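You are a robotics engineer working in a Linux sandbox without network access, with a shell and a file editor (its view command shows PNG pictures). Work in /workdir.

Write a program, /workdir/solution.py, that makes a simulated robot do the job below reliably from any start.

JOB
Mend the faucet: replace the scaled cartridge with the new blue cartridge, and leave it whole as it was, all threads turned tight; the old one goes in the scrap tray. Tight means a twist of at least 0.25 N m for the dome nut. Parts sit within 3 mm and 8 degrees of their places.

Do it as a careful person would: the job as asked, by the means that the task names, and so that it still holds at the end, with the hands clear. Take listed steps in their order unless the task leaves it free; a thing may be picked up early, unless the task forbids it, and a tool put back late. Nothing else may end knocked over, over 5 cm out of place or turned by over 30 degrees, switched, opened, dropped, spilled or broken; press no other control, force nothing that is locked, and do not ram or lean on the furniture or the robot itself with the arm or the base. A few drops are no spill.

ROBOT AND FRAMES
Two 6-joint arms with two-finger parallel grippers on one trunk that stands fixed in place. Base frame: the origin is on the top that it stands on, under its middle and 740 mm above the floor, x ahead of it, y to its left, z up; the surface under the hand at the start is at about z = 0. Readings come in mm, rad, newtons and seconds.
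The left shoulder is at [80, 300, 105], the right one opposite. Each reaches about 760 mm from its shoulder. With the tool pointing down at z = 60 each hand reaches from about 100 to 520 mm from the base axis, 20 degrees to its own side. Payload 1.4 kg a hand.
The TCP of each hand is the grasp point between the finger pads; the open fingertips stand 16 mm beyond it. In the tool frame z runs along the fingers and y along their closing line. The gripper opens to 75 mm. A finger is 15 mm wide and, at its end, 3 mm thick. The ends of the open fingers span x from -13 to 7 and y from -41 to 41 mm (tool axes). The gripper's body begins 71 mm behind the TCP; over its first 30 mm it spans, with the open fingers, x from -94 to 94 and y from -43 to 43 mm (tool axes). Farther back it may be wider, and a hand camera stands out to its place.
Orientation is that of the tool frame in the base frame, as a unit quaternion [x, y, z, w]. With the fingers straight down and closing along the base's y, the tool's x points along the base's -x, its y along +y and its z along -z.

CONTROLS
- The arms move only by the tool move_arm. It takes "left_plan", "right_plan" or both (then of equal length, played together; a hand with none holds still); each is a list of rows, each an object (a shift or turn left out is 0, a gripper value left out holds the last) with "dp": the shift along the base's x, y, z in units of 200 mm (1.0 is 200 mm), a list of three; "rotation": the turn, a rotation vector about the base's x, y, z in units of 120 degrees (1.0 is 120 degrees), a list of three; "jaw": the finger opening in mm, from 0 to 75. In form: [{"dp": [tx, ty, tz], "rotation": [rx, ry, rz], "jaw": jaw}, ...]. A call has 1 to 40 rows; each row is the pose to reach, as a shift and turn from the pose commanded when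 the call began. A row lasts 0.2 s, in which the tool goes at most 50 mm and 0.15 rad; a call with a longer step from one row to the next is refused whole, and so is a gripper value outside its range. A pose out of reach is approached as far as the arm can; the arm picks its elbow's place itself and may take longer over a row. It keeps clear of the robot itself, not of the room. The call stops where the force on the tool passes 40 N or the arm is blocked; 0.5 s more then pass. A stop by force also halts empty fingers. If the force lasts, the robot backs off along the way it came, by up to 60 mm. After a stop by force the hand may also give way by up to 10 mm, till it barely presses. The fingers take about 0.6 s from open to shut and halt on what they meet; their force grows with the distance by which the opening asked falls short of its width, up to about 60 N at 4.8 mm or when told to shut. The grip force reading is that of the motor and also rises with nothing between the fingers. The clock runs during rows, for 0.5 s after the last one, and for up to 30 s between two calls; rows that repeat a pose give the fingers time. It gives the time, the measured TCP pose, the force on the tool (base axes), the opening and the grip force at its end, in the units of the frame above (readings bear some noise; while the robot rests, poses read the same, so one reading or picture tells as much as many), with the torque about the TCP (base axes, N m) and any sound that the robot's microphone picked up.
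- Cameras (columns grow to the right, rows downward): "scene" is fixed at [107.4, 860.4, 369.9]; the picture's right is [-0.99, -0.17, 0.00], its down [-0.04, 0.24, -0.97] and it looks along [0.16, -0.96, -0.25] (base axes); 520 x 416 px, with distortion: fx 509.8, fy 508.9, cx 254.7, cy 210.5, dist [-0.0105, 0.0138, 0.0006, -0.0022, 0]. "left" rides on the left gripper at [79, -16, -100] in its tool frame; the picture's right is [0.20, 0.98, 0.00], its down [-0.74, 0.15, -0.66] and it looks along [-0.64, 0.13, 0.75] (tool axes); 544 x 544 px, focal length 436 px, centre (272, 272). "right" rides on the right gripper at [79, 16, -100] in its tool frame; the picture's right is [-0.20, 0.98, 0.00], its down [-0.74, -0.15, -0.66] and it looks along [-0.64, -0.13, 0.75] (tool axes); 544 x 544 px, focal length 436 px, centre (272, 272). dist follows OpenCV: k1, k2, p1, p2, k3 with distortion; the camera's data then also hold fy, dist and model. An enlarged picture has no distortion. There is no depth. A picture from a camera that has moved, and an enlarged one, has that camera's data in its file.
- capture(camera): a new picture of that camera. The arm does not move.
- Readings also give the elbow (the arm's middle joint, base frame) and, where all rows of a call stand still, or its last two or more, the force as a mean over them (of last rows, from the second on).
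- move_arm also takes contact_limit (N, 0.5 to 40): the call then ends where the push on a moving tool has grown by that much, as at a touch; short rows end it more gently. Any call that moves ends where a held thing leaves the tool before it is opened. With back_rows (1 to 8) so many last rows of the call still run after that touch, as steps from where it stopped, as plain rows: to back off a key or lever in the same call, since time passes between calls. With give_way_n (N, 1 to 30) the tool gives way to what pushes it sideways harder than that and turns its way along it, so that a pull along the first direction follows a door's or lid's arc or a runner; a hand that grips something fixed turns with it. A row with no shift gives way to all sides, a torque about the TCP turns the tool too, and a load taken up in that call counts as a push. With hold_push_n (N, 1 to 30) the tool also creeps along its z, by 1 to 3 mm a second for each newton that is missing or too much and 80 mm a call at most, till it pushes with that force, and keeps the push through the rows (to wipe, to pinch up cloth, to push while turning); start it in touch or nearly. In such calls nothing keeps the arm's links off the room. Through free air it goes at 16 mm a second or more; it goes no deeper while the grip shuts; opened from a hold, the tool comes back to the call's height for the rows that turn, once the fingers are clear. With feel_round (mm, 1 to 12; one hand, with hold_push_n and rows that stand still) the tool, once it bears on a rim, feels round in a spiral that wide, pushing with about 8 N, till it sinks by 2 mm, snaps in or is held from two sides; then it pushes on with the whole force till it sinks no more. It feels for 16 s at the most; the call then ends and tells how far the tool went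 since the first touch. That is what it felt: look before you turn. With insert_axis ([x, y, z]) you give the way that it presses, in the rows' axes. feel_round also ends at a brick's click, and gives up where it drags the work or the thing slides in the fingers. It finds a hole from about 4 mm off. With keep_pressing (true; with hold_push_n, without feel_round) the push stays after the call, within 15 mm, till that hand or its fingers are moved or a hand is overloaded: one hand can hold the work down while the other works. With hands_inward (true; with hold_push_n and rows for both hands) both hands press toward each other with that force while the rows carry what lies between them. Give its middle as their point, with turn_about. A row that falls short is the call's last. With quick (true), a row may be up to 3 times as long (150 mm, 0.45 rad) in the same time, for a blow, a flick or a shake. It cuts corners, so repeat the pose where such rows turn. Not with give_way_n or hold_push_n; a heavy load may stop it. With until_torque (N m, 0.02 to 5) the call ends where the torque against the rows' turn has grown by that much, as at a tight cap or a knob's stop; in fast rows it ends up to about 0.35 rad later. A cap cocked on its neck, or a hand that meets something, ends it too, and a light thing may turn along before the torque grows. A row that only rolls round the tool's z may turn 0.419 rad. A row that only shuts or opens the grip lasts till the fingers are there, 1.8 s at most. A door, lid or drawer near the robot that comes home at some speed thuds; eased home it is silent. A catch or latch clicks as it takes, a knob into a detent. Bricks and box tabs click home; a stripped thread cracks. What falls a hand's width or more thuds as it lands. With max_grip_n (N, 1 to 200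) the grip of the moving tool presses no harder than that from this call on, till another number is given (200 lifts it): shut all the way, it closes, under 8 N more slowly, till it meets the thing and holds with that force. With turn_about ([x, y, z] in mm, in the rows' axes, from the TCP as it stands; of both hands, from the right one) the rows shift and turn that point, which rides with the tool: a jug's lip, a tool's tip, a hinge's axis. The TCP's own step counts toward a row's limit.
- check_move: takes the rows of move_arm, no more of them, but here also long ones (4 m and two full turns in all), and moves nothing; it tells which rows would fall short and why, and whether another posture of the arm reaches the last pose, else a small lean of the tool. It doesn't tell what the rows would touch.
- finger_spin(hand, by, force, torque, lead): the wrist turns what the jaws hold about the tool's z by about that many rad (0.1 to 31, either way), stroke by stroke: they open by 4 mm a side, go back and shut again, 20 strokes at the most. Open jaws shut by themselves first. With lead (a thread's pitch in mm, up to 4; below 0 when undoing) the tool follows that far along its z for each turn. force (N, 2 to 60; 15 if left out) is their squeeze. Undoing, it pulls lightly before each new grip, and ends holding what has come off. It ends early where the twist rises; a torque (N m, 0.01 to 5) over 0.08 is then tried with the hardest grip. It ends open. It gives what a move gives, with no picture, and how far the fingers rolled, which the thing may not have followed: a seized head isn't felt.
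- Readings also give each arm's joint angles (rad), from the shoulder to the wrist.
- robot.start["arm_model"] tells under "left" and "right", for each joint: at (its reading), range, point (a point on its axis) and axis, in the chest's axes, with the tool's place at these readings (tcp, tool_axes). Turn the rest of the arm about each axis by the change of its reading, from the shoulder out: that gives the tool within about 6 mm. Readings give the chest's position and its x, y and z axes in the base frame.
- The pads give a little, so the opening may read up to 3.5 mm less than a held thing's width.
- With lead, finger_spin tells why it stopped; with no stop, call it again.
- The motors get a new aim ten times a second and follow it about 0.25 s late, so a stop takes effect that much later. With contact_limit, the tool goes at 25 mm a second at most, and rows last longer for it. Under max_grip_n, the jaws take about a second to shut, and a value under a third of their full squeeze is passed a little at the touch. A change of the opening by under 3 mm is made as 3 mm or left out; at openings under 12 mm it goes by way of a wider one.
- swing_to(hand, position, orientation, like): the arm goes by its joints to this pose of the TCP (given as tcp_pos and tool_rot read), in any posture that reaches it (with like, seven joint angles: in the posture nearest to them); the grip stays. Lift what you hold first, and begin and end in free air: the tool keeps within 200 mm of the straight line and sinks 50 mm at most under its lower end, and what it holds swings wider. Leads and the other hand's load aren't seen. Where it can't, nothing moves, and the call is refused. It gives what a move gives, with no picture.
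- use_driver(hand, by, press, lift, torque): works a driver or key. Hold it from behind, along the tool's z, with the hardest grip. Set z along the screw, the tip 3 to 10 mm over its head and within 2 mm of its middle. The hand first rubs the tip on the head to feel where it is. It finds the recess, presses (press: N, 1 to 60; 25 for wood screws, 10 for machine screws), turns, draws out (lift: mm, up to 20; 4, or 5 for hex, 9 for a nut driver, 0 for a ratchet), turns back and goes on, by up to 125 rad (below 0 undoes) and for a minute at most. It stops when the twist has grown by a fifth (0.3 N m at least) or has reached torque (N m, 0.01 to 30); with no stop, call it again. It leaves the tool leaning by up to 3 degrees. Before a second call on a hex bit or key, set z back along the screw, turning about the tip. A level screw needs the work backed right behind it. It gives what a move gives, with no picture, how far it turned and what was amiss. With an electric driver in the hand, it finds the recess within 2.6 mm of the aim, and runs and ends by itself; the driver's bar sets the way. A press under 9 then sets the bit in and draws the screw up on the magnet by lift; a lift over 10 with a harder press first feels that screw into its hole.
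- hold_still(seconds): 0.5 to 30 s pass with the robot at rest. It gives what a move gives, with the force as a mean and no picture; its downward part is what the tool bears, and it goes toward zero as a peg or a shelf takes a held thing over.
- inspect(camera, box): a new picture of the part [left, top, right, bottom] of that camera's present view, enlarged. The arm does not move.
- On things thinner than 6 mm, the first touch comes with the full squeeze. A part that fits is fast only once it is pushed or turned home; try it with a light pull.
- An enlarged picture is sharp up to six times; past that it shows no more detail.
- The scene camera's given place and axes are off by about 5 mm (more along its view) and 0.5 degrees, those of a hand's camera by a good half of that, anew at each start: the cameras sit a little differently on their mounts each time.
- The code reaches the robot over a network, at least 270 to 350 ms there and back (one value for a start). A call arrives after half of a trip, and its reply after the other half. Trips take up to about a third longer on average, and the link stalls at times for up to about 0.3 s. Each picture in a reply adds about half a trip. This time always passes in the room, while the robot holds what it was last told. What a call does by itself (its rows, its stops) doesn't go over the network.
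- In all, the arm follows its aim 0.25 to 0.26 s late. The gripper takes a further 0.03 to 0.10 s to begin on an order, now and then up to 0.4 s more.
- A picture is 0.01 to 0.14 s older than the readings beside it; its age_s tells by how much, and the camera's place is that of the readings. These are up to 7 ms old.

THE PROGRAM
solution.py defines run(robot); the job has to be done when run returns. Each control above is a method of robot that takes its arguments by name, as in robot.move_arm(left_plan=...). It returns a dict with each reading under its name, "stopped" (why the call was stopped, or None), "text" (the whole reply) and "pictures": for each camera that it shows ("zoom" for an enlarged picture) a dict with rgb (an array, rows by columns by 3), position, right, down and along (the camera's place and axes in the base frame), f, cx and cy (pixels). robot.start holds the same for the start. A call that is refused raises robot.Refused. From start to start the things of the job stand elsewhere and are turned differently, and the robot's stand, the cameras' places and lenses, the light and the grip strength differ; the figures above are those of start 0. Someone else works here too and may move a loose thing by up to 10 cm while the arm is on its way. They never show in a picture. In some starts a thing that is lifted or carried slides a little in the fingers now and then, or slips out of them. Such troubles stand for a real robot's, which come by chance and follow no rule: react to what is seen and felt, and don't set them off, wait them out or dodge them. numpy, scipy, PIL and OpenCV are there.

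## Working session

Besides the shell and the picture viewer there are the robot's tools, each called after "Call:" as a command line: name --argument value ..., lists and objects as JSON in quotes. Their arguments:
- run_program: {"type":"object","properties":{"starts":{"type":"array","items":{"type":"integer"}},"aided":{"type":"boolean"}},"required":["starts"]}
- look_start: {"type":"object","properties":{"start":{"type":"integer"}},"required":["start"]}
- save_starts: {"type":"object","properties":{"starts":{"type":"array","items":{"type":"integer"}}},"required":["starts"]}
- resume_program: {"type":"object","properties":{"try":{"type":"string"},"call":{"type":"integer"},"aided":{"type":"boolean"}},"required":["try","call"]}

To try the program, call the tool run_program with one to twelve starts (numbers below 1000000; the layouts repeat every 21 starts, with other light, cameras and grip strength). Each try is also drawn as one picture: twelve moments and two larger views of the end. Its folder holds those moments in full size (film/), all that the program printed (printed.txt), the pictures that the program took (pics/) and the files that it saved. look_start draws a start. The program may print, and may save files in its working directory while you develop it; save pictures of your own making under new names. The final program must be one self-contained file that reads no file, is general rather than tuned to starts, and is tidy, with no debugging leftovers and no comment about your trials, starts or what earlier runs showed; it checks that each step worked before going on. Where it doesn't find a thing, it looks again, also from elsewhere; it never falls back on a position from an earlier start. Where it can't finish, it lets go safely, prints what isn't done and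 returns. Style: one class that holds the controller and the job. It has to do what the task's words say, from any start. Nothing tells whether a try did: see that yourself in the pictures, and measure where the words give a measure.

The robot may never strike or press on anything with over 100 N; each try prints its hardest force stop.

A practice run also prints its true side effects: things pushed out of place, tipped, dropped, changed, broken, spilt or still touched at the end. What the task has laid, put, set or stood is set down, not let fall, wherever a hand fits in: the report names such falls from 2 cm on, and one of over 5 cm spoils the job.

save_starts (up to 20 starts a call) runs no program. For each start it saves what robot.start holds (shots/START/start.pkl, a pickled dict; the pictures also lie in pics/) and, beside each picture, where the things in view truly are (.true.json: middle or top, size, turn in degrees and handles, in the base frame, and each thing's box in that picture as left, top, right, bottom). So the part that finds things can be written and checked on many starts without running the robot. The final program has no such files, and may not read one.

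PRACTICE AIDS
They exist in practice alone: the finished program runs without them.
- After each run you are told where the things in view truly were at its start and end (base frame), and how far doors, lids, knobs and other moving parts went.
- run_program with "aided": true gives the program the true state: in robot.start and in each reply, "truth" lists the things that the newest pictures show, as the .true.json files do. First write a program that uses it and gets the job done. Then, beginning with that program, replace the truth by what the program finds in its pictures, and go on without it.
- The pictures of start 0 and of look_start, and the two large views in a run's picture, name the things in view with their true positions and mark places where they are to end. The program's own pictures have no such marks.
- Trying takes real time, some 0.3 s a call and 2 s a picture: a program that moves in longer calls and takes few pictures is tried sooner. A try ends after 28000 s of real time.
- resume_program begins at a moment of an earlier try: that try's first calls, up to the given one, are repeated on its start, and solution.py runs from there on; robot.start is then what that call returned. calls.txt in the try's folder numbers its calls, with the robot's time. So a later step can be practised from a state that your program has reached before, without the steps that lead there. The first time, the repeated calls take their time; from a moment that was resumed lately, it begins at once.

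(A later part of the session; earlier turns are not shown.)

Call:
run_program --starts '[0,1,2,3,4,5]' --aided true

```text
start 0: the program ran to its end; ended at 928 s after 478 calls; force stops 1, the hardest at 40 N; side effects: mx knurled nut is still touched; picture: runs/025_start0/film.png
truly, at the start (base frame, mm): blue cartridge middle [234.0, 294.0, 33.0], turned -89.0 degrees; dome nut middle [315.0, 100.0, 108.0], turned -90.0 degrees; lever handle middle [282.0, 100.0, 138.0], turned -90.0 degrees; scrap tray middle [338.0, -122.0, 15.0], turned -71.0 degrees; leaflet middle [594.0, 56.0, 133.0], turned -101.0 degrees; pen pot middle [710.0, -450.0, 49.0], turned -90.0 degrees; tool box middle [700.0, 590.0, 62.0], turned -90.0 degrees
truly, at the end (base frame, mm): blue cartridge middle [313.0, 100.0, 111.0], turned -85.0 degrees; dome nut middle [325.0, 102.0, 173.0], turned 161.0 degrees; lever handle middle [377.0, 283.0, 14.0], turned -94.0 degrees; scaled cartridge middle [343.0, -133.0, 37.0], turned -148.0 degrees; scrap tray middle [338.0, -122.0, 15.0], turned -71.0 degrees; leaflet middle [594.0, 56.0, 133.0], turned -101.0 degrees
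truly, parts that move: tool box lid turns from 0 (shut) to 105 (open) degrees: -0 at the start, -0 to -0 on the way, -0 at the end
FAILED 478 RuntimeError('the dome nut does not go into its place')

start 1: the program ran to its end; ended at 424 s after 168 calls; force stops 0; side effects: mx cartridge worn is still touched; picture: runs/025_start1/film.png
truly, at the start (base frame, mm): blue cartridge middle [240.0, 328.0, 33.0], turned 4.0 degrees; dome nut middle [315.0, 150.0, 108.0], turned -90.0 degrees; lever handle middle [282.0, 150.0, 138.0], turned -90.0 degrees; scrap tray middle [297.0, -172.0, 15.0], turned -91.0 degrees; leaflet middle [525.0, 139.0, 133.0], turned -104.0 degrees; pen pot middle [710.0, -400.0, 49.0], turned -90.0 degrees
truly, at the end (base frame, mm): blue cartridge middle [240.0, 328.0, 33.0], turned 4.0 degrees; dome nut middle [187.0, 38.0, 13.0], turned 155.0 degrees; lever handle middle [372.0, 394.0, 14.0], turned -71.0 degrees; scaled cartridge middle [64.0, 107.0, 144.0], turned -69.0 degrees; scrap tray middle [297.0, -172.0, 15.0], turned -91.0 degrees
truly, parts that move: tool box lid turns from 0 (shut) to 105 (open) degrees: -0 at the start, -0 to -0 on the way, -0 at the end
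FAILED 168 RuntimeError('there is no room to set the old cartridge down')

start 2: the program ran to its end; ended at 711 s after 359 calls; force stops 0; side effects: mx knurled nut is still touched; picture: runs/025_start2/film.png
truly, at the start (base frame, mm): blue cartridge middle [254.0, 134.0, 33.0], turned 118.0 degrees; dome nut middle [265.0, -50.0, 108.0], turned -90.0 degrees; lever handle middle [232.0, -50.0, 138.0], turned -90.0 degrees; scrap top [345.0, -207.0, 4.0], turned -114.0 degrees; scrap tray middle [345.0, -207.0, 15.0], turned -114.0 degrees; leaflet middle [573.0, -73.0, 133.0], turned -94.0 degrees; tool box lid middle [649.0, 440.0, 167.0], turned to -0.0 degrees (shut 0.0, open 105.0); tool box middle [650.0, 440.0, 62.0], turned -90.0 degrees; pen pot middle [660.0, -600.0, 49.0], turned -90.0 degrees
truly, at the end (base frame, mm): blue cartridge middle [264.0, -50.0, 111.0], turned -87.0 degrees; dome nut middle [269.0, -42.0, 165.0], turned -80.0 degrees; lever handle middle [148.0, 21.0, 14.0], turned -17.0 degrees; scaled cartridge middle [342.0, -205.0, 37.0], turned -103.0 degrees; scrap top [345.0, -207.0, 4.0], turned -114.0 degrees; scrap tray middle [345.0, -207.0, 15.0], turned -114.0 degrees; leaflet middle [573.0, -73.0, 133.0], turned -94.0 degrees
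truly, parts that move: tool box lid turns from 0 (shut) to 105 (open) degrees: -0 at the start, -0 to -0 on the way, -0 at the end
FAILED 359 RuntimeError('the dome nut does not go into its place')

start 3: the program ran to its end; ended at 837 s after 394 calls; force stops 0; side effects: none; picture: runs/025_start3/film.png
truly, at the start (base frame, mm): blue cartridge middle [443.0, 210.0, 33.0], turned 93.0 degrees; dome nut middle [315.0, 100.0, 108.0], turned -90.0 degrees; lever handle middle [282.0, 100.0, 138.0], turned -90.0 degrees; scrap top [248.0, -200.0, 4.0], turned -76.0 degrees; scrap tray middle [248.0, -200.0, 15.0], turned -76.0 degrees; leaflet middle [600.0, -29.0, 133.0], turned -85.0 degrees; pen pot middle [710.0, -450.0, 49.0], turned -90.0 degrees; tool box lid middle [699.0, 590.0, 167.0], turned to -0.0 degrees (shut 0.0, open 105.0); tool box middle [700.0, 590.0, 62.0], turned -90.0 degrees
truly, at the end (base frame, mm): blue cartridge middle [313.0, 100.0, 111.0], turned -86.0 degrees; dome nut middle [315.0, 100.0, 108.0], turned -83.0 degrees; lever handle middle [366.0, 395.0, 22.0], turned 84.0 degrees; scaled cartridge middle [247.0, -201.0, 37.0], turned -159.0 degrees; scrap top [248.0, -201.0, 4.0], turned -76.0 degrees; scrap tray middle [248.0, -201.0, 15.0], turned -76.0 degrees
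truly, parts that move: tool box lid turns from 0 (shut) to 105 (open) degrees: -0 at the start, -0 to -0 on the way, -0 at the end
FAILED 394 RuntimeError('slipped')

start 4: the program ran to its end; ended at 372 s after 152 calls; force stops 0; side effects: mx cartridge worn is still touched; picture: runs/025_start4/film.png
truly, at the start (base frame, mm): blue cartridge middle [130.0, 23.0, 33.0], turned 11.0 degrees; dome nut middle [315.0, -100.0, 108.0], turned -90.0 degrees; lever handle middle [282.0, -100.0, 138.0], turned -90.0 degrees; scrap tray middle [200.0, -418.0, 15.0], turned -110.0 degrees; leaflet middle [572.0, -84.0, 133.0], turned -80.0 degrees; tool box lid middle [699.0, 390.0, 167.0], turned to -0.0 degrees (shut 0.0, open 105.0); tool box middle [700.0, 390.0, 62.0], turned -90.0 degrees
truly, at the end (base frame, mm): blue cartridge middle [130.0, 23.0, 33.0], turned 11.0 degrees; dome nut middle [196.0, -32.0, 13.0], turned -139.0 degrees; lever handle middle [368.0, -300.0, 14.0], turned -90.0 degrees; scaled cartridge middle [212.0, 71.0, 148.0], turned -131.0 degrees; leaflet middle [572.0, -84.0, 133.0], turned -80.0 degrees
truly, parts that move: tool box lid turns from 0 (shut) to 105 (open) degrees: -0 at the start, -0 to -0 on the way, -0 at the end
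FAILED 152 RuntimeError('there is no room to set the old cartridge down')

start 5: the program ran to its end; ended at 416 s after 155 calls; force stops 0; side effects: none; picture: runs/025_start5/film.png
truly, at the start (base frame, mm): blue cartridge middle [33.0, 81.0, 33.0], turned -88.0 degrees; dome nut middle [215.0, 0.0, 108.0], turned -90.0 degrees; lever handle middle [182.0, 0.0, 138.0], turned -90.0 degrees; scrap tray middle [257.0, -174.0, 15.0], turned -88.0 degrees; leaflet middle [501.0, 25.0, 133.0], turned -81.0 degrees; pen pot middle [610.0, -550.0, 49.0], turned -90.0 degrees; tool box lid middle [599.0, 490.0, 167.0], turned to -0.0 degrees (shut 0.0, open 105.0); tool box middle [600.0, 490.0, 62.0], turned -90.0 degrees
truly, at the end (base frame, mm): blue cartridge middle [33.0, 81.0, 33.0], turned -88.0 degrees; dome nut middle [328.0, 85.0, 13.0], turned -145.0 degrees; lever handle middle [270.0, 198.0, 14.0], turned -118.0 degrees; scaled cartridge middle [328.0, 504.0, 17.0], turned 144.0 degrees; tool box lid middle [599.0, 490.0, 167.0], turned to -0.0 degrees (shut 0.0, open 105.0); scrap tray middle [257.0, -174.0, 15.0], turned -88.0 degrees; tool box middle [600.0, 490.0, 62.0], turned -90.0 degrees
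truly, parts that move: tool box lid turns from 0 (shut) to 105 (open) degrees: -0 at the start, -0 to -0 on the way, -0 at the end
FAILED 155 RuntimeError('slipped')
```

```bash
cd /workdir && for s in 1 4 5; do echo "=== $s"; sed -n '/> scrap_old/,$p' runs/025_start$s/dbg.txt | grep -v '^  File\|^    [a-z~^]* *[~^(]\|^    self\|^    try\|^    raise' | cut -c1-200 | head -60; done
```

```text
=== 1
> scrap_old 111 t=305.0
> take_from_seat 111 t=305.0 old cartridge
  sight 113 l True 181 0.61 [ 0.5  0.9  0.3  0.  -0.2  0.2]
  sight 115 l True 169 0.52 [-1.   0.2 -0.3 -0.3 -0.2 -0.1]
    settle 0 [-0.3  0.5  1.6] 115 l tool [ -3.3   0.6 146.1] yaw 179 tilt 161.7 F [ 0.1 -1.2  0. ] tz 0.03 w 39.8 g 0.0
    go 117 l load [ -1.4   0.8 118.6] yaw -1 tilt 0.1 F [-0.9  1.5 -3.2] tz -0.02 w 8.2 g 59.5 | true [ -1.5   2.  119. ] yaw 0 tilt 0 {'push': 0} lag5 6
> locate 118 t=319.2 scrap tray
  spot 120 scrap tray True [(165, 0.68, 0.08)] (array([ 264.5, -179.8,    0.7]), 'err [ 5.  -4.8  0.7] yaw 180 tilt 0/0')
> room_for 120 t=323.0 old cartridge
X room_for 168: RuntimeError('there is no room to set the old cartridge down')
Traceback (most recent call last):
RuntimeError: there is no room to set the old cartridge down

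=== 4
> scrap_old 101 t=264.9
> take_from_seat 101 t=264.9 old cartridge
  sight 103 r True 190 0.65 [ 1.3 -1.1  0.7 -0.1 -0.1 -0.6]
  sight 105 r True 179 0.58 [ 0.6 -0.2 -2.1 -0.2  0.1 -0.2]
    settle 1 [-0.5  0.1 -1.2] 107 r tool [ -3.5   0.2 143.3] yaw -180 tilt 162.2 F [0.1 1.3 1.7] tz -0.05 w 39.6 g 0.0
    go 109 r load [ -0.2   0.2 119.3] yaw -1 tilt 0.6 F [-2.  -1.7 -3.4] tz -0.01 w 8.1 g 52.3 | true [ -0.5   0.  119. ] yaw 0 tilt 1 {'push': 0} lag5 12
> locate 110 t=282.9 scrap tray
  spot 112 scrap tray True [(313, 0.87, 0.14)] (array([ 191.8, -416.9,   -0.4]), 'err [ 0.1  1.  -0.4] yaw 180 tilt 0/0')
> room_for 112 t=290.4 old cartridge
X room_for 152: RuntimeError('there is no room to set the old cartridge down')
Traceback (most recent call last):
RuntimeError: there is no room to set the old cartridge down

=== 5
> scrap_old 104 t=291.6
> take_from_seat 104 t=291.6 old cartridge
  sight 106 l True 165 0.60 [ 1.8  0.3 -2.9  0.1 -0.4  0.2]
  sight 108 l True 162 0.57 [ 2.1  0.8 -1.1  0.3  0.   0.4]
    settle 1 [-1.4 -0.4 -1.6] 110 l tool [ -4.4  -0.5 142.9] yaw -179 tilt 154.3 F [-0.3 -2.8  1.1] tz 0.00 w 39.7 g 0.0
    go 112 l load [  0.2  -0.3 120.9] yaw 1 tilt 0.6 F [-0.8  2.2 -2. ] tz 0.02 w 8.1 g 59.2 | true [  0.5  -1.  122. ] yaw 0 tilt 0 {'push': 0} lag5 6
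> locate 113 t=309.9 scrap tray
  spot 115 scrap tray True [(94, 0.36, 0.1), (149, 0.58, 0.09)] (array([ 254.7, -175.3,    0.8]), 'err [-3.8 -1.2  0.8] yaw -180 tilt 0/0')
> room_for 115 t=313.2 old cartridge
   ! 147 ['stopped in row 5 (left hand): the held thing left the tool; the commanded pose is now the measured one'] [(0.0, 45.5), (0.0, 42.1)]
X room_for 147: LookupError('the old cartridge slipped out of the fingers')
> recover 147 t=391.8
X recover 155: RuntimeError('slipped')
Traceback (most recent call last):
LookupError: the old cartridge slipped out of the fingers

During handling of the above exception, another exception occurred:

Traceback (most recent call last):
RuntimeError: slipped
```

```bash
cd /workdir && grep -n '^>\|^X\|   !' runs/025_start3/dbg.txt | cut -c1-200 | tail -50;  sed -n '/> refit_lever/,/Traceback/p' runs/025_start3/dbg.txt | cut -c1-200 | tail -30
```

```text
1:> survey 0 t=0.0
9:> remove_lever 31 t=64.2
10:> room_for 31 t=64.2 lever
11:> take_from_seat 33 t=67.1 lever
15:   ! 39 ['heard: pop'] [(43.7, 60.0), (0.0, 41.1)]
17:> set_down 40 t=82.3
20:> remove_nut 47 t=95.8
21:> room_for 47 t=95.8 dome nut
22:> unscrew 49 t=101.8
44:> set_down 87 t=239.6
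48:> scrap_old 95 t=258.8
49:> take_from_seat 95 t=258.8 old cartridge
54:> locate 102 t=273.8 scrap tray
57:> set_down 106 t=283.1
60:> insert_new 113 t=295.5
61:> fetch 113 t=295.5 new cartridge
62:> locate 113 t=295.5 new cartridge
64:> pick_up 116 t=305.5 new cartridge
71:> enter 133 t=337.3
78:> refit_nut 147 t=360.9
79:> fetch 147 t=360.9 dome nut
80:> locate 147 t=360.9 dome nut
82:> pick_up 149 t=366.5 dome nut
87:> start_thread 159 t=387.3
91:> enter 166 t=400.5
135:> tighten 350 t=687.8
145:   ! 369 ['stopped in row 39 (left hand): the torque grew by the amount asked; the commanded pose is now the measured one'] [(47.9, 56.6), (0.0, 41.3)]
150:> refit_lever 376 t=796.6
151:> fetch 376 t=796.6 lever
152:> locate 376 t=796.6 lever
154:> pick_up 378 t=799.4 lever
159:   ! 386 ['stopped in row 7 (left hand): the held thing left the tool; the commanded pose is now the measured one'] [(4.2, 0.0), (0.0, 41.0)]
160:X pick_up 386: LookupError('the lever slipped out of the fingers')
161:> recover 386 t=815.6
162:X recover 394: RuntimeError('slipped')
> refit_lever 376 t=796.6
> fetch 376 t=796.6 lever
> locate 376 t=796.6 lever
  spot 378 lever True [(236, 0.96, 0.02)] (array([375.4, 315.9,   0.5]), 'err [1.2 1.3 0. ] yaw -0 tilt 0/0')
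> pick_up 378 t=799.4 lever
  spot 380 lever True [(186, 0.93, 0.02)] (array([377.8, 316.4,   0. ]), 'err [ 3.5  1.8 -0.5] yaw -0 tilt 0/0')
  spot 382 lever True [(196, 0.92, 0.02)] (array([378.3, 315.9,   0.3]), 'err [ 4.1  1.3 -0.2] yaw -0 tilt 0/0')
    settle 0 [ 1.5 -0.7  0.8] 383 l tool [ 45.  210.8  25.1] yaw -177 tilt 159.7 F [-0.3  0.5  1.8] tz -0.01 w 67.6 g 0.1
  gauge 385 lever 129 0.68 [-1.2 -0.4 -0.9 -0.1 -0.1  0.1] err [ 4.9 -1.3  2. ] yaw -0 tilt 0/0
   ! 386 ['stopped in row 7 (left hand): the held thing left the tool; the commanded pose is now the measured one'] [(4.2, 0.0), (0.0, 41.0)]
X pick_up 386: LookupError('the lever slipped out of the fingers')
> recover 386 t=815.6
X recover 394: RuntimeError('slipped')
Traceback (most recent call last):
```

```bash
cd /workdir && for s in 3 2 0; do echo "=== $s"; sed -n '/> start_thread/,/> tighten\|Traceback/p' runs/025_start$s/dbg.txt | awk '/    go/{c++; if(c%2==0) next} /settle/{next} {print}' | sed 's/ F \[/ [/; s/ w 4.* g [0-9.]*//; s/lag5.*//' | cut -c1-150 | head -34; done
```

```text
=== 3
> start_thread 159 t=387.3
  gauge 161 dome nut 86 0.43 [0. 0. 0. 0. 0. 0.] err [-0.1 -3.1  0.6] yaw 32 tilt 8/9
  gauge 165 dome nut 114 0.58 [ 2.6 -0.9 -3.7 -0.  -0.8  0. ] err [-1.6 -3.4  4.7] yaw 31 tilt 3/3
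  sight 165 l True 176 0.64 [-0.4  1.5 -0.5 -0.   0.3  0.6]
> enter 166 t=400.5
  gauge 170 dome nut 80 0.39 [0. 0. 0. 0. 0. 0.] err [-0.8 -5.8  4.5] yaw 30 tilt 1/3
  sight 170 l True 140 0.59 [-0.8 -0.7  0.3 -0.2 -0.1  0. ]
    go 177 l load [ -1.1  -1.2 109.6] yaw 55 tilt 1.0 [ 3.4  1.7 13.5] tz -0.03 | true [  0.   4. 107.] yaw 24 tilt 2  
    go 195 l load [  0.9   0.2 109.8] yaw 55 tilt 1.3 [ 0.9 -0.1 12.3] tz -0.01 | true [  1.   4. 107.] yaw 24 tilt 3  
    go 205 l load [ -1.4  -1.4 109.8] yaw 55 tilt 0.9 [ 1.9  2.7 14.1] tz -0.01 | true [  1.   4. 107.] yaw 24 tilt 2  
    go 219 l load [  0.5   1.6 110.3] yaw 55 tilt 1.5 [ 2.4  0.  14.1] tz -0.03 | true [  0.   5. 107.] yaw 24 tilt 3  
    go 235 l load [  0.2  -0.8 110.1] yaw 55 tilt 1.1 [ 2.5  0.7 12.4] tz -0.07 | true [  1.   4. 107.] yaw 24 tilt 3  
    go 251 l load [ -0.3   0.1 110.1] yaw 55 tilt 1.6 [ 2.   1.1 14.4] tz -0.04 | true [  0.   5. 107.] yaw 24 tilt 3  
    go 263 l load [ -0.5  -2.6 109.6] yaw 55 tilt 1.3 [ 2.1  0.1 12.8] tz -0.03 | true [  0.   3. 106.] yaw 24 tilt 3  
  gauge 268 dome nut 105 0.48 [-1.7  0.3  2.  -0.   0.7  0. ] err [ 0.4 -2.2  2.3] yaw 30 tilt 1/2
  sight 268 l True 139 0.58 [ 0.1  0.4  0.3 -0.2  0.   0.2]
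    go 279 l load [  2.2   1.7 108.7] yaw 55 tilt 1.1 [ 1.8 -1.   9.2] tz -0.02 | true [  2.   4. 107.] yaw 24 tilt 2  
    go 297 l load [ -1.3  -0.6 108.4] yaw 55 tilt 0.7 [2.1 2.  8.3] tz -0.02 | true [ -1.   3. 107.] yaw 24 tilt 1  
    go 315 l load [  1.1   2.6 108.5] yaw 55 tilt 1.3 [ 1.2 -0.8  8.2] tz -0.03 | true [  0.   5. 107.] yaw 24 tilt 2  
    go 325 l load [  3.1   2.3 108.6] yaw 55 tilt 0.8 [ 2.3 -0.9  9.7] tz -0.03 | true [  2.   4. 107.] yaw 24 tilt 2  
    go 339 l load [ -2.5  -1.  108.7] yaw 55 tilt 1.1 [ 0.5 -0.2  8.3] tz 0.04 | true [ -3.   2. 107.] yaw 24 tilt 2  
    go 347 l load [  0.4  -2.4 101.8] yaw 55 tilt 0.3 [ 5.  -3.   5.9] tz -0.06 | true [  0.   0. 100.] yaw 24 tilt 0  
> tighten 350 t=687.8
=== 2
> start_thread 181 t=432.8
  gauge 183 dome nut 77 0.41 [0. 0. 0. 0. 0. 0.] err [ 2.2 -0.   1.1] yaw 129 tilt 9/7
  gauge 187 dome nut 110 0.57 [ 1.3  0.8 -2.7 -0.1 -1.5 -0. ] err [ 1.  -3.1  3.3] yaw 129 tilt 4/1
  sight 187 r True 195 0.54 [-0.1 -0.7  1.3 -0.1  0.2  0.2]
> enter 188 t=446.7
  gauge 192 dome nut 119 0.57 [-0.6 -0.   1.3 -0.   1.9 -0. ] err [ 0.6 -1.9  0.9] yaw 129 tilt 2/4
  sight 192 r True 189 0.60 [ 0.6  0.1  0.7  0.1  0.1 -0.1]
    go 199 r load [ -1.5   0.7 106.8] yaw 143 tilt 0.7 [-0.3  1.4  5.7] tz -0.02 | true [ -1.   2. 107.] yaw 12 tilt 2  
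    go 205 r load [ -2.5   1.1 107.5] yaw 142 tilt 0.9 [-0.5  0.5  7.1] tz 0.01 | true [ -2.   2. 108.] yaw 12 tilt 1  
    go 213 r load [  2.3  -0.5 107.2] yaw 142 tilt 1.0 [0.1 1.4 6.9] tz 0.04 | true [  3.   1. 107.] yaw 11 tilt 1  
    go 217 r load [ -2.7  -0.5 107.6] yaw 143 tilt 0.9 [0.1 0.6 6.4] tz 0.03 | true [ -2.   0. 108.] yaw 12 tilt 1  
    go 221 r load [ -0.1   1.5 106.9] yaw 142 tilt 0.7 [-0.5  2.2  8.4] tz -0.03 | true [  0.   3. 107.] yaw 11 tilt 1  
    go 227 r load [  0.7  -2.3 107.4] yaw 142 tilt 0.9 [1.  0.2 8.2] tz 0.01 | true [  1.  -1. 108.] yaw 11 tilt 1  
    go 231 r load [  0.9   1.1 106.8] yaw 142 tilt 0.7 [-0.9  1.7  6.9] tz 0.00 | true [  1.   2. 107.] yaw 12 tilt 1  
  gauge 236 dome nut 109 0.56 [ 0.1  0.2 -0.3 -0.1 -0.4 -0. ] err [-0.6 -1.4  0.8] yaw 129 tilt 0/2
  sight 236 r True 237 0.68 [-0.5  0.2 -0.1  0.1  0.2 -0. ]
    go 239 r load [ -3.2   2.6 107.6] yaw 142 tilt 0.9 [-1.   2.   7.1] tz 0.01 | true [ -2.   4. 107.] yaw 11 tilt 1  
    go 245 r load [  2.5  -1.1 107.7] yaw 143 tilt 1.0 [-0.3  1.2  6.1] tz 0.01 | true [  3.   0. 107.] yaw 12 tilt 1  
    go 249 r load [ -3.1   0.7 107.3] yaw 143 tilt 0.9 [1.3 2.  5.7] tz 0.02 | true [ -3.   2. 107.] yaw 12 tilt 1  
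    go 255 r load [ -2.1   3.1 106.8] yaw 143 tilt 0.5 [-1.4  1.8  8.1] tz 0.02 | true [ -1.   4. 107.] yaw 11 tilt 1  
    go 267 r load [ -0.   -1.6 108.3] yaw 142 tilt 1.2 [0.1 1.3 6.7] tz 0.05 | true [  0.  -1. 107.] yaw 11 tilt 1  
    go 271 r load [  1.9   0.4 107.9] yaw 143 tilt 1.2 [-0.1  2.   6.6] tz 0.04 | true [  2.   1. 107.] yaw 11 tilt 1  
    go 279 r load [ -0.8  -3.1 107.8] yaw 142 tilt 1.1 [0.5 0.7 8. ] tz 0.01 | true [ -1.  -1. 107.] yaw 11 tilt 1  
  gauge 284 dome nut 113 0.57 [-0.1  0.   0.  -0.  -0.4  0. ] err [-0.  -2.1  1.2] yaw 130 tilt 0/2
  sight 284 r True 214 0.63 [-0.   0.2  0.1  0.   0.1  0. ]
    go 293 r load [  1.2   2.2 107.1] yaw 143 tilt 0.7 [0.9 1.5 7.1] tz 0.00 | true [  2.   4. 107.] yaw 11 tilt 1  
    go 301 r load [ -3.4   2.1 107.6] yaw 142 tilt 1.2 [-0.5  0.8  5.2] tz 0.03 | true [ -3.   3. 107.] yaw 11 tilt 1  
    go 311 r load [ -1.7   2.4 106.7] yaw 142 tilt 0.6 [1.3 1.7 8. ] tz 0.00 | true [ -1.   4. 107.] yaw 11 tilt 1  
    go 329 r load [  2.5  -3.5 107.7] yaw 142 tilt 1.2 [0.  1.6 5.9] tz 0.03 | true [  3.  -2. 107.] yaw 11 tilt 1  
    go 339 r load [  5.3  -2.1 107.5] yaw 142 tilt 0.8 [-0.8  0.4  6.6] tz 0.00 | true [  4.   0. 107.] yaw 11 tilt 0  
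    go 345 r load [ -3.   -1.  107.5] yaw 143 tilt 1.2 [-0.2  1.6  7.3] tz 0.05 | true [ -2.   0. 107.] yaw 11 tilt 0  
    go 357 r load [  1.    2.6 107.7] yaw 142 tilt 1.1 [0.8 1.7 8. ] tz -0.02 | true [  2.   4. 107.] yaw 10 tilt 0  
X enter 359: RuntimeError('the dome nut does not go into its place')
Traceback (most recent call last):
=== 0
> start_thread 202 t=497.8
  gauge 204 dome nut 97 0.55 [ 1.  -0.8 -2.1  0.  -1.8  0. ] err [-2.3 -3.   2.5] yaw 155 tilt 6/6
  gauge 208 dome nut 95 0.54 [ 1.3 -0.1 -1.4 -0.   0.3 -0. ] err [-4.3 -4.9  2.8] yaw 155 tilt 0/1
  sight 208 l True 149 0.54 [-0.6 -0.1 -2.  -0.1  0.6  0.3]
> enter 209 t=514.2
  gauge 213 dome nut 101 0.49 [-0.3  0.   0.5 -0.   0.8 -0. ] err [-3.  -2.5  3. ] yaw 156 tilt 1/2
  sight 213 l True 126 0.53 [-0.2  0.9 -0.1  0.2 -0.2 -0.2]
    go 218 l load [ -1.3  -1.3 109.6] yaw 52 tilt 1.4 [ 2.5  1.  14. ] tz -0.01 | true [  2.   4. 107.] yaw -103 tilt 2  
    go 232 l load [  0.4  -0.4 109.2] yaw 52 tilt 1.2 [ 1.1  0.  14.9] tz 0.00 | true [  3.   3. 108.] yaw -103 tilt 2  
    go 242 l load [ -0.3  -0.6 109.7] yaw 52 tilt 1.8 [ 1.4  0.7 11.5] tz -0.04 | true [  3.   4. 108.] yaw -103 tilt 2  
    go 258 l load [  0.4   1.7 109.4] yaw 52 tilt 1.4 [ 1.3  0.  12.1] tz -0.01 | true [  2.   5. 107.] yaw -103 tilt 2  
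    go 274 l load [  0.2   0.1 109. ] yaw 52 tilt 0.8 [ 1.4  0.8 13.3] tz -0.05 | true [  3.   4. 107.] yaw -104 tilt 2  
    go 284 l load [ -1.5  -0.4 109.4] yaw 52 tilt 1.9 [ 2.3  0.6 10.8] tz -0.02 | true [  1.   3. 107.] yaw -103 tilt 3  
    go 298 l load [  0.5  -0.8 110.2] yaw 52 tilt 1.0 [ 1.   0.  11.5] tz -0.04 | true [  3.   3. 107.] yaw -103 tilt 2  
  gauge 303 dome nut 104 0.47 [-1.6  0.9  3.  -0.1  1.5 -0. ] err [-1.8 -1.7  0.9] yaw 156 tilt 1/1
  sight 303 l True 136 0.56 [-0.  -0.3  0.6  0.  -0.1 -0. ]
    go 314 l load [  0.9   2.8 106.5] yaw 52 tilt 0.6 [ 1.4 -0.6  8.2] tz -0.04 | true [  3.   4. 107.] yaw -103 tilt 1  
    go 330 l load [ -1.2  -4.1 107.7] yaw 52 tilt 1.2 [ 1.6 -0.9  7.3] tz 0.00 | true [  1.  -2. 108.] yaw -103 tilt 2  
    go 336 l load [ -0.3   2.2 107. ] yaw 52 tilt 1.3 [1.4 0.4 8.7] tz -0.05 | true [  2.   4. 108.] yaw -104 tilt 2  
    go 350 l load [  1.7   0.7 107.1] yaw 52 tilt 0.8 [ 1.3 -0.6  7.7] tz -0.01 | true [  4.   2. 108.] yaw -104 tilt 1  
    go 360 l load [ -3.5  -0.9 106.3] yaw 52 tilt 0.8 [0.7 0.7 7.2] tz 0.02 | true [ -1.   1. 107.] yaw -104 tilt 1  
    go 368 l load [ -0.6  -4.2 107.3] yaw 52 tilt 0.7 [ 2.4 -1.3  8.2] tz -0.01 | true [  2.  -2. 108.] yaw -104 tilt 1  
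    go 374 l load [ -3.3   0.8 107. ] yaw 52 tilt 1.0 [1.7 0.4 7.9] tz -0.01 | true [ -1.   3. 107.] yaw -104 tilt 1  
  gauge 379 dome nut 97 0.44 [0. 0. 0. 0. 0. 0.] err [-2.6 -1.6  1.3] yaw 156 tilt 0/0
  sight 379 l True 128 0.49 [-0.6 -0.5  0.4 -0.1  0.   0.2]
    go 384 l load [  2.5  -1.5 107.9] yaw 52 tilt 1.1 [ 2.8 -0.7  6.7] tz -0.03 | true [  4.   0. 108.] yaw -104 tilt 1  
    go 402 l load [  1.7   4.5 106.8] yaw 53 tilt 0.8 [ 1.1 -1.1  7.9] tz -0.04 | true [  3.   4. 107.] yaw -104 tilt 1  
    go 420 l load [  3.    3.3 107.3] yaw 53 tilt 0.6 [ 0.1 -2.1  6.3] tz 0.02 | true [  4.   3. 107.] yaw -104 tilt 1  
    go 438 l load [ -2.6  -1.3 107. ] yaw 52 tilt 0.9 [2.5 0.9 7.5] tz -0.04 | true [  1.   2. 107.] yaw -108 tilt 1  
    go 448 l load [ -1.2  -4.1 107.5] yaw 52 tilt 1.0 [ 2.1 -0.4  7.5] tz -0.01 | true [  2.  -1. 108.] yaw -108 tilt 1  
    go 458 l load [ -1.1   3.3 106.6] yaw 52 tilt 0.7 [ 1.  -0.6  6.7] tz 0.03 | true [  1.   5. 107.] yaw -108 tilt 1  
    go 476 l load [  2.8  -0.4 107. ] yaw 52 tilt 0.9 [ 0.9 -1.3  6.6] tz 0.00 | true [  5.   1. 108.] yaw -109 tilt 2  
X enter 478: RuntimeError('the dome nut does not go into its place')
Traceback (most recent call last):
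```

```bash
cd /workdir && cat > solution.py <<'E'
import numpy as np
def run(robot):
    r = robot.start; h = 'left' if r['left_grip_width'] > 5 else 'right'
    def tell(r):
        t = [(x['centre'], x['tilt']) for x in r['truth'] if x['name'] == 'dome nut']
        print(r['t'], r[h + '_tcp_pos'], r[h + '_force'], t, [l for l in r['text'].split('\n') if not l.startswith(('t:', 'left_', 'right_', 'chest'))])
    tell(r)
    for k in range(2):
        tell(robot.move_arm(**{h + '_plan': [{}] * 3}, hold_push_n=5, feel_round=5, insert_axis=[0, 0, -1]))
        tell(robot.move_arm(**{h + '_plan': [{}] * 3}))
        tell(robot.move_arm(**{h + '_plan': [dict(dp=[0, 0, 8 / 200]), dict(dp=[0, 0, 16 / 200]), dict(dp=[0, 0, 16 / 200])]}))
E
```

```text
(no output)
```

Call:
resume_program --try "025_start2" --call 198 --aided true

```text
start 2: the program ran to its end; ended at 504 s after 6 calls; force stops 0; side effects: mx knurled nut is still touched; picture: runs/026_start2/film.png
truly, at the start (base frame, mm): blue cartridge middle [254.0, 134.0, 33.0], turned 118.0 degrees; dome nut middle [265.0, -50.0, 108.0], turned -90.0 degrees; lever handle middle [232.0, -50.0, 138.0], turned -90.0 degrees; scrap top [345.0, -207.0, 4.0], turned -114.0 degrees; scrap tray middle [345.0, -207.0, 15.0], turned -114.0 degrees; leaflet middle [573.0, -73.0, 133.0], turned -94.0 degrees; tool box lid middle [649.0, 440.0, 167.0], turned to -0.0 degrees (shut 0.0, open 105.0); tool box middle [650.0, 440.0, 62.0], turned -90.0 degrees; pen pot middle [660.0, -600.0, 49.0], turned -90.0 degrees
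truly, at the end (base frame, mm): blue cartridge middle [264.0, -51.0, 112.0], turned -87.0 degrees; dome nut middle [265.0, -56.0, 123.0], turned -78.0 degrees; lever handle middle [148.0, 21.0, 14.0], turned -17.0 degrees; scrap tray middle [345.0, -207.0, 15.0], turned -114.0 degrees; leaflet middle [573.0, -73.0, 133.0], turned -94.0 degrees
truly, parts that move: tool box lid turns from 0 (shut) to 105 (open) degrees: -0 at the start, -0 to -0 on the way, -0 at the end
461.4 [272.5, -43.0, 132.8] [0.6, 2.8, 0.6] [([264.0, -48.0, 123.0], 3)] ["right joints allow a turn about the tool's z of: [3.84, -0.349]"]
479.5 [274.1, -44.6, 130.8] [2.9, 2.3, 5.2] [([269.0, -50.0, 121.0], 2)] ["right joints allow a turn about the tool's z of: [3.84, -0.349]", 'the right tool went since the first touch: [3.9, -2.5, 0.9]']
481.0 [274.1, -44.7, 130.8] [2.5, 2.8, 4.6] [([269.0, -50.0, 121.0], 2)] ["right joints allow a turn about the tool's z of: [3.84, -0.349]"]
482.5 [269.9, -49.4, 134.8] [-0.7, -0.1, -2.2] [([264.0, -54.0, 125.0], 2)] ["right joints allow a turn about the tool's z of: [3.84, -0.349]"]
500.8 [273.7, -49.7, 128.7] [0.0, 2.4, 5.6] [([266.0, -53.0, 119.0], 5)] ["right joints allow a turn about the tool's z of: [3.84, -0.349]", 'the right tool went since the first touch: [2.0, 0.4, -1.8]']
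502.3 [273.7, -49.7, 128.7] [0.5, 3.4, 5.9] [([266.0, -54.0, 119.0], 5)] ["right joints allow a turn about the tool's z of: [3.84, -0.349]"]
503.8 [272.2, -52.6, 132.7] [-1.1, 1.3, -2.4] [([265.0, -56.0, 123.0], 5)] ["right joints allow a turn about the tool's z of: [3.84, -0.349]"]
```

Call:
resume_program --try "025_start0" --call 217 --aided true

```text
start 0: the program ran to its end; ended at 567 s after 6 calls; force stops 1, the hardest at 40 N; side effects: mx knurled nut is still touched; picture: runs/027_start0/film.png
truly, at the start (base frame, mm): blue cartridge middle [234.0, 294.0, 33.0], turned -89.0 degrees; dome nut middle [315.0, 100.0, 108.0], turned -90.0 degrees; lever handle middle [282.0, 100.0, 138.0], turned -90.0 degrees; scrap tray middle [338.0, -122.0, 15.0], turned -71.0 degrees; leaflet middle [594.0, 56.0, 133.0], turned -101.0 degrees; pen pot middle [710.0, -450.0, 49.0], turned -90.0 degrees; tool box middle [700.0, 590.0, 62.0], turned -90.0 degrees
truly, at the end (base frame, mm): blue cartridge middle [313.0, 99.0, 112.0], turned -86.0 degrees; dome nut middle [313.0, 95.0, 122.0], turned 167.0 degrees; lever handle middle [377.0, 283.0, 14.0], turned -94.0 degrees; scaled cartridge middle [343.0, -133.0, 37.0], turned -148.0 degrees; scrap tray middle [338.0, -122.0, 15.0], turned -71.0 degrees; leaflet middle [594.0, 56.0, 133.0], turned -101.0 degrees
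525.8 [314.1, 92.3, 133.2] [1.3, 0.0, 5.6] [([317.0, 104.0, 120.0], 1)] ["left joints allow a turn about the tool's z of: [3.665, -0.524]", 'stops so far: 1, the hardest at 40 N']
542.9 [312.7, 88.4, 132.7] [1.3, 2.8, 7.8] [([317.0, 103.0, 120.0], 0)] ["left joints allow a turn about the tool's z of: [3.665, -0.524]", 'the left tool went since the first touch: [0.2, -0.9, -0.1]', 'stops so far: 1, the hardest at 40 N']
544.4 [312.7, 88.3, 132.7] [2.7, 2.5, 7.5] [([317.0, 103.0, 120.0], 0)] ["left joints allow a turn about the tool's z of: [3.665, -0.524]", 'stops so far: 1, the hardest at 40 N']
545.8 [310.4, 84.3, 135.6] [-2.5, 1.4, -1.8] [([316.0, 98.0, 122.0], 0)] ["left joints allow a turn about the tool's z of: [3.665, -0.524]", 'stops so far: 1, the hardest at 40 N']
564.1 [309.3, 79.4, 133.6] [2.9, 3.3, 5.7] [([315.0, 95.0, 120.0], 2)] ["left joints allow a turn about the tool's z of: [3.84, -0.524]", 'the left tool went since the first touch: [-2.4, -1.6, -0.2]', 'stops so far: 1, the hardest at 40 N']
565.6 [309.2, 79.3, 133.6] [3.4, 3.5, 6.4] [([315.0, 95.0, 120.0], 2)] ["left joints allow a turn about the tool's z of: [3.84, -0.524]", 'stops so far: 1, the hardest at 40 N']
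567.2 [306.9, 79.9, 135.6] [0.9, 4.0, -3.3] [([313.0, 95.0, 122.0], 2)] ["left joints allow a turn about the tool's z of: [3.84, -0.524]", 'stops so far: 1, the hardest at 40 N']
```

```bash
cd /workdir; ls; wc -l src/*; cat mk.sh; cat src/a_geo.py
```

```text
dev
mk.sh
pics
runs
shots
solution.py
src
start0
  183 src/a_geo.py
  213 src/b_vis.py
  404 src/c_core.py
  509 src/d_job.py
   96 src/z_dbg.py
 1405 total
#!/bin/sh
cd /workdir && cat src/[a-d]_*.py src/z_dbg.py > solution.py && python3 -c "import ast;ast.parse(open('solution.py').read())"
"""Replace the cartridge of a single-lever faucet, using the hand cameras and the give of the joints.

Lengths are in mm, angles in degrees unless they are joint angles, and poses are 4 x 4 matrices.
"""
from collections import namedtuple
from types import SimpleNamespace

import cv2
import numpy as np
from scipy.ndimage import map_coordinates
from scipy.optimize import least_squares
from scipy.spatial.distance import cdist
from scipy.spatial.transform import Rotation

# ---------------------------------------------------------------- poses


def pose(p=(0, 0, 0), R=np.eye(3)):
    T = np.eye(4)
    T[:3, :3], T[:3, 3] = R, p
    return T


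def inv(T):
    return pose(-T[:3, :3].T @ T[:3, 3], T[:3, :3].T)


def apply(T, X):
    return np.asarray(X, float) @ T[:3, :3].T + T[:3, 3]


def twist(x):
    return pose(x[:3], cv2.Rodrigues(np.array(x[3:], float))[0])


def untwist(T):
    return np.r_[T[:3, 3], cv2.Rodrigues(np.ascontiguousarray(T[:3, :3]))[0].ravel()]


def spin(axis, angle):
    return twist(np.r_[0, 0, 0, np.radians(angle) * np.eye(3)['xyz'.index(axis)]])


def up(height):
    return pose((0, 0, height))


def gap(A, B):
    """Shift and turn (rad) from pose B to pose A, in the outer frame."""
    return np.r_[A[:3, 3] - B[:3, 3], untwist(A @ inv(B))[3:]]


def between(A, B, share):
    g = gap(B, A) * share
    return pose(A[:3, 3] + g[:3], twist(g)[:3, :3] @ A[:3, :3])


def heading(v):
    return np.degrees(np.arctan2(v[1], v[0]))


def tilt(T):
    return np.degrees(np.arccos(np.clip(T[2, 2], -1, 1)))


def wrap(angle):
    return (angle + 180) % 360 - 180


def levelled(T, z=0):
    """T stood upright at the level z."""
    return pose((T[0, 3], T[1, 3], z)) @ spin('z', heading(T[:3, 0]))


def pointing(p, yaw=0, pitch=0):
    """Tool at p with the fingers down, pitched about their closing line so that they point toward yaw."""
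    return pose(p) @ spin('z', yaw) @ spin('y', 180 - pitch)


def leaned(T, toward, angle):
    """T turned about its own origin so that what pointed down points a little toward that heading."""
    return pose(T[:3, 3]) @ spin('z', toward) @ spin('y', -angle) @ spin('z', -toward) @ pose(R=T[:3, :3])


# ---------------------------------------------------------------- shapes of the things
# A tone is the log of blue over red, less that of the table. Upright chrome mirrors the table.

TABLE, GREY, SHINE, WHITE, BLUE, RED, BRASS, SCALE = 0.0, -0.33, -0.55, -0.5, 0.8, -1.7, -1.9, -1.1
Solid = namedtuple('Solid', 'round centre half top side fillet')


def box(x0, x1, y, z0, z1, top, side=None, fillet=0):
    centre, half = np.array([x0 + x1, 0, z0 + z1]) / 2, np.array([x1 - x0, 2 * y, z1 - z0]) / 2
    return Solid(False, centre, half, top, top if side is None else side, fillet)


def disc(r, z0, z1, top, side=None, fillet=0, x=0, y=0):
    centre, half = np.array([x, y, (z0 + z1) / 2]), np.array([r, r, (z1 - z0) / 2])
    return Solid(True, centre, half, top, top if side is None else side, fillet)


def cartridge_shape(pale, body):
    return [disc(17.5, 0, 11.8, pale), disc(17.5, 11.8, 39.8, body, fillet=1), disc(12.2, 39.8, 45.8, body, fillet=1),
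            box(-4.6, 4.6, 4.6, 45.8, 66, pale), box(-20.4, -17, 2.5, 21.5, 29.5, RED), box(-17.9, -12, 2.6, 29.5, 40.1, RED)]


# Every part has its origin at the foot of its axis; the spout, the lever's blade and the key face -x.
BODY = [box(-50.1, 50.1, 60, 0.7, 9.4, GREY), box(-12.1, 12.1, 82.4, 0.7, 1.2, GREY),
        box(-25.9, 25.9, 25.9, 10, 45, GREY), box(-25.9, 25.9, 25.9, 45, 92.4, SHINE, TABLE, 3),
        box(-119.1, -25.9, 20.4, 57, 73.1, SHINE, TABLE, 3.2), disc(21, 92.4, 105.5, BRASS),
        disc(5.6, 1.2, 4.6, SHINE, GREY, y=72.4), disc(5.6, 1.2, 4.6, SHINE, GREY, y=-72.4)]
LEVER = [box(-22.6, 22.6, 22.6, 0, 26.1, SHINE, TABLE, 3.6), box(-89.1, -22.6, 15.4, 19, 26.1, SHINE, TABLE, 2.4),
         disc(2.3, 26.2, 26.5, RED, x=-4.1, y=3.1), disc(2.3, 26.2, 26.5, BLUE, x=-4.1, y=-3.1)]
NUT = [disc(24.5, 0, 16, TABLE), disc(22, 16, 25.9, SHINE, TABLE, 0.5), disc(12.9, 25.9, 26, TABLE)]
TRAY = [box(-65, 65, 50, 0, 30, RED)]
ARM_FOOT = [disc(75, 0, 120, GREY)]
POLE = [(pose(), [disc(50, 0, 50, GREY), disc(38, 50, 105, GREY)]),
        (pose((-5, 0, 100)) @ spin('y', -19.5), [disc(20, 0, 480, GREY)])]


def cast(solids, eye, rays):
    """Depth and tone of the first solid that each ray from the eye meets."""
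    depth, tone = np.full(len(rays), np.inf), np.zeros(len(rays))
    d = np.where(np.abs(rays) < 1e-9, 1e-9, rays)
    for s in solids:
        e = eye - s.centre
        a, b = (-s.half - e) / d, (s.half - e) / d
        low, high = np.minimum(a, b), np.maximum(a, b)
        if s.round:
            A, B = d[:, 0] ** 2 + d[:, 1] ** 2, d[:, :2] @ e[:2]
            D = B * B - A * (e[:2] @ e[:2] - s.half[0] ** 2)
            root = np.sqrt(np.maximum(D, 0))
            enter, leave = np.where(D > 0, (-B - root) / A, np.inf), (root - B) / A
        else:
            enter, leave = low[:, :2].max(1), high[:, :2].min(1)
        t = np.maximum(enter, low[:, 2])
        hit = (t < np.minimum(leave, high[:, 2])) & (t > 0) & (t < depth)
        depth[hit], tone[hit] = t[hit], np.where(low[:, 2] >= enter, s.top, s.side)[hit]
    return depth, tone


def distance(solids, X):
    """Distance of each point from the nearest solid, below zero inside."""
    nearest = np.full(len(X), np.inf)
    for s in solids:
        e = np.abs(X - s.centre)
        if s.round:
            e = np.c_[np.hypot(e[:, 0], e[:, 1]), np.zeros(len(e)), e[:, 2]]
        e = e - s.half
        nearest = np.minimum(nearest, np.linalg.norm(np.maximum(e, 0), axis=1) + np.minimum(e.max(1), 0))
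    return nearest


def outline(solids, eye, spacing):
    """Points on the solids' edges and flanks, the edges' directions, and the points moved onto the fillets."""
    points, ways, rounded = [], [], []
    for s in solids:
        lines, unit, along = [], [], []
        if s.round:
            a = np.linspace(0, 2 * np.pi, max(12, int(6.3 * s.half[0] / spacing)), endpoint=False)
            for z in (-1, 1):
                unit.append(np.c_[np.cos(a), np.sin(a), z + 0 * a])
                along.append(np.c_[-np.sin(a), np.cos(a), 0 * a])
            e = eye - s.centre
            for side in (-1, 1) if np.hypot(e[0], e[1]) > s.half[0] else ():
                a = np.arctan2(e[1], e[0]) + side * np.arccos(s.half[0] / np.hypot(e[0], e[1]))
                lines.append((np.array([np.cos(a), np.sin(a), 0]), 2))
        else:
            lines = [(np.roll([0, u, v], i), i) for i in range(3) for u in (-1, 1) for v in (-1, 1)]
        for middle, i in lines:
            if s.half[i] > 1.75:
                t = np.linspace(-1, 1, max(int(2 * s.half[i] / spacing), 2)) * (1 - 1.5 / s.half[i])
                unit.append(middle + np.outer(t, np.eye(3)[i]))
                along.append(np.tile(np.eye(3)[i], (len(t), 1)))
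        unit = np.vstack(unit)
        X = s.centre + unit * s.half
        out = (unit if s.round else np.trunc(unit)) * (1, 1, 0)
        a = (np.arctan2(((eye - X) * out).sum(1), (eye - X)[:, 2]) + 1.8)[:, None] / 2
        rounded.append(X + s.fillet * (unit[:, 2:] == 1) * ((np.sin(a) - 1) * out + (np.cos(a) - 1) * (0, 0, 1)))
        points.append(X)
        ways += along
    return np.vstack(points), np.vstack(ways), np.vstack(rounded)
```

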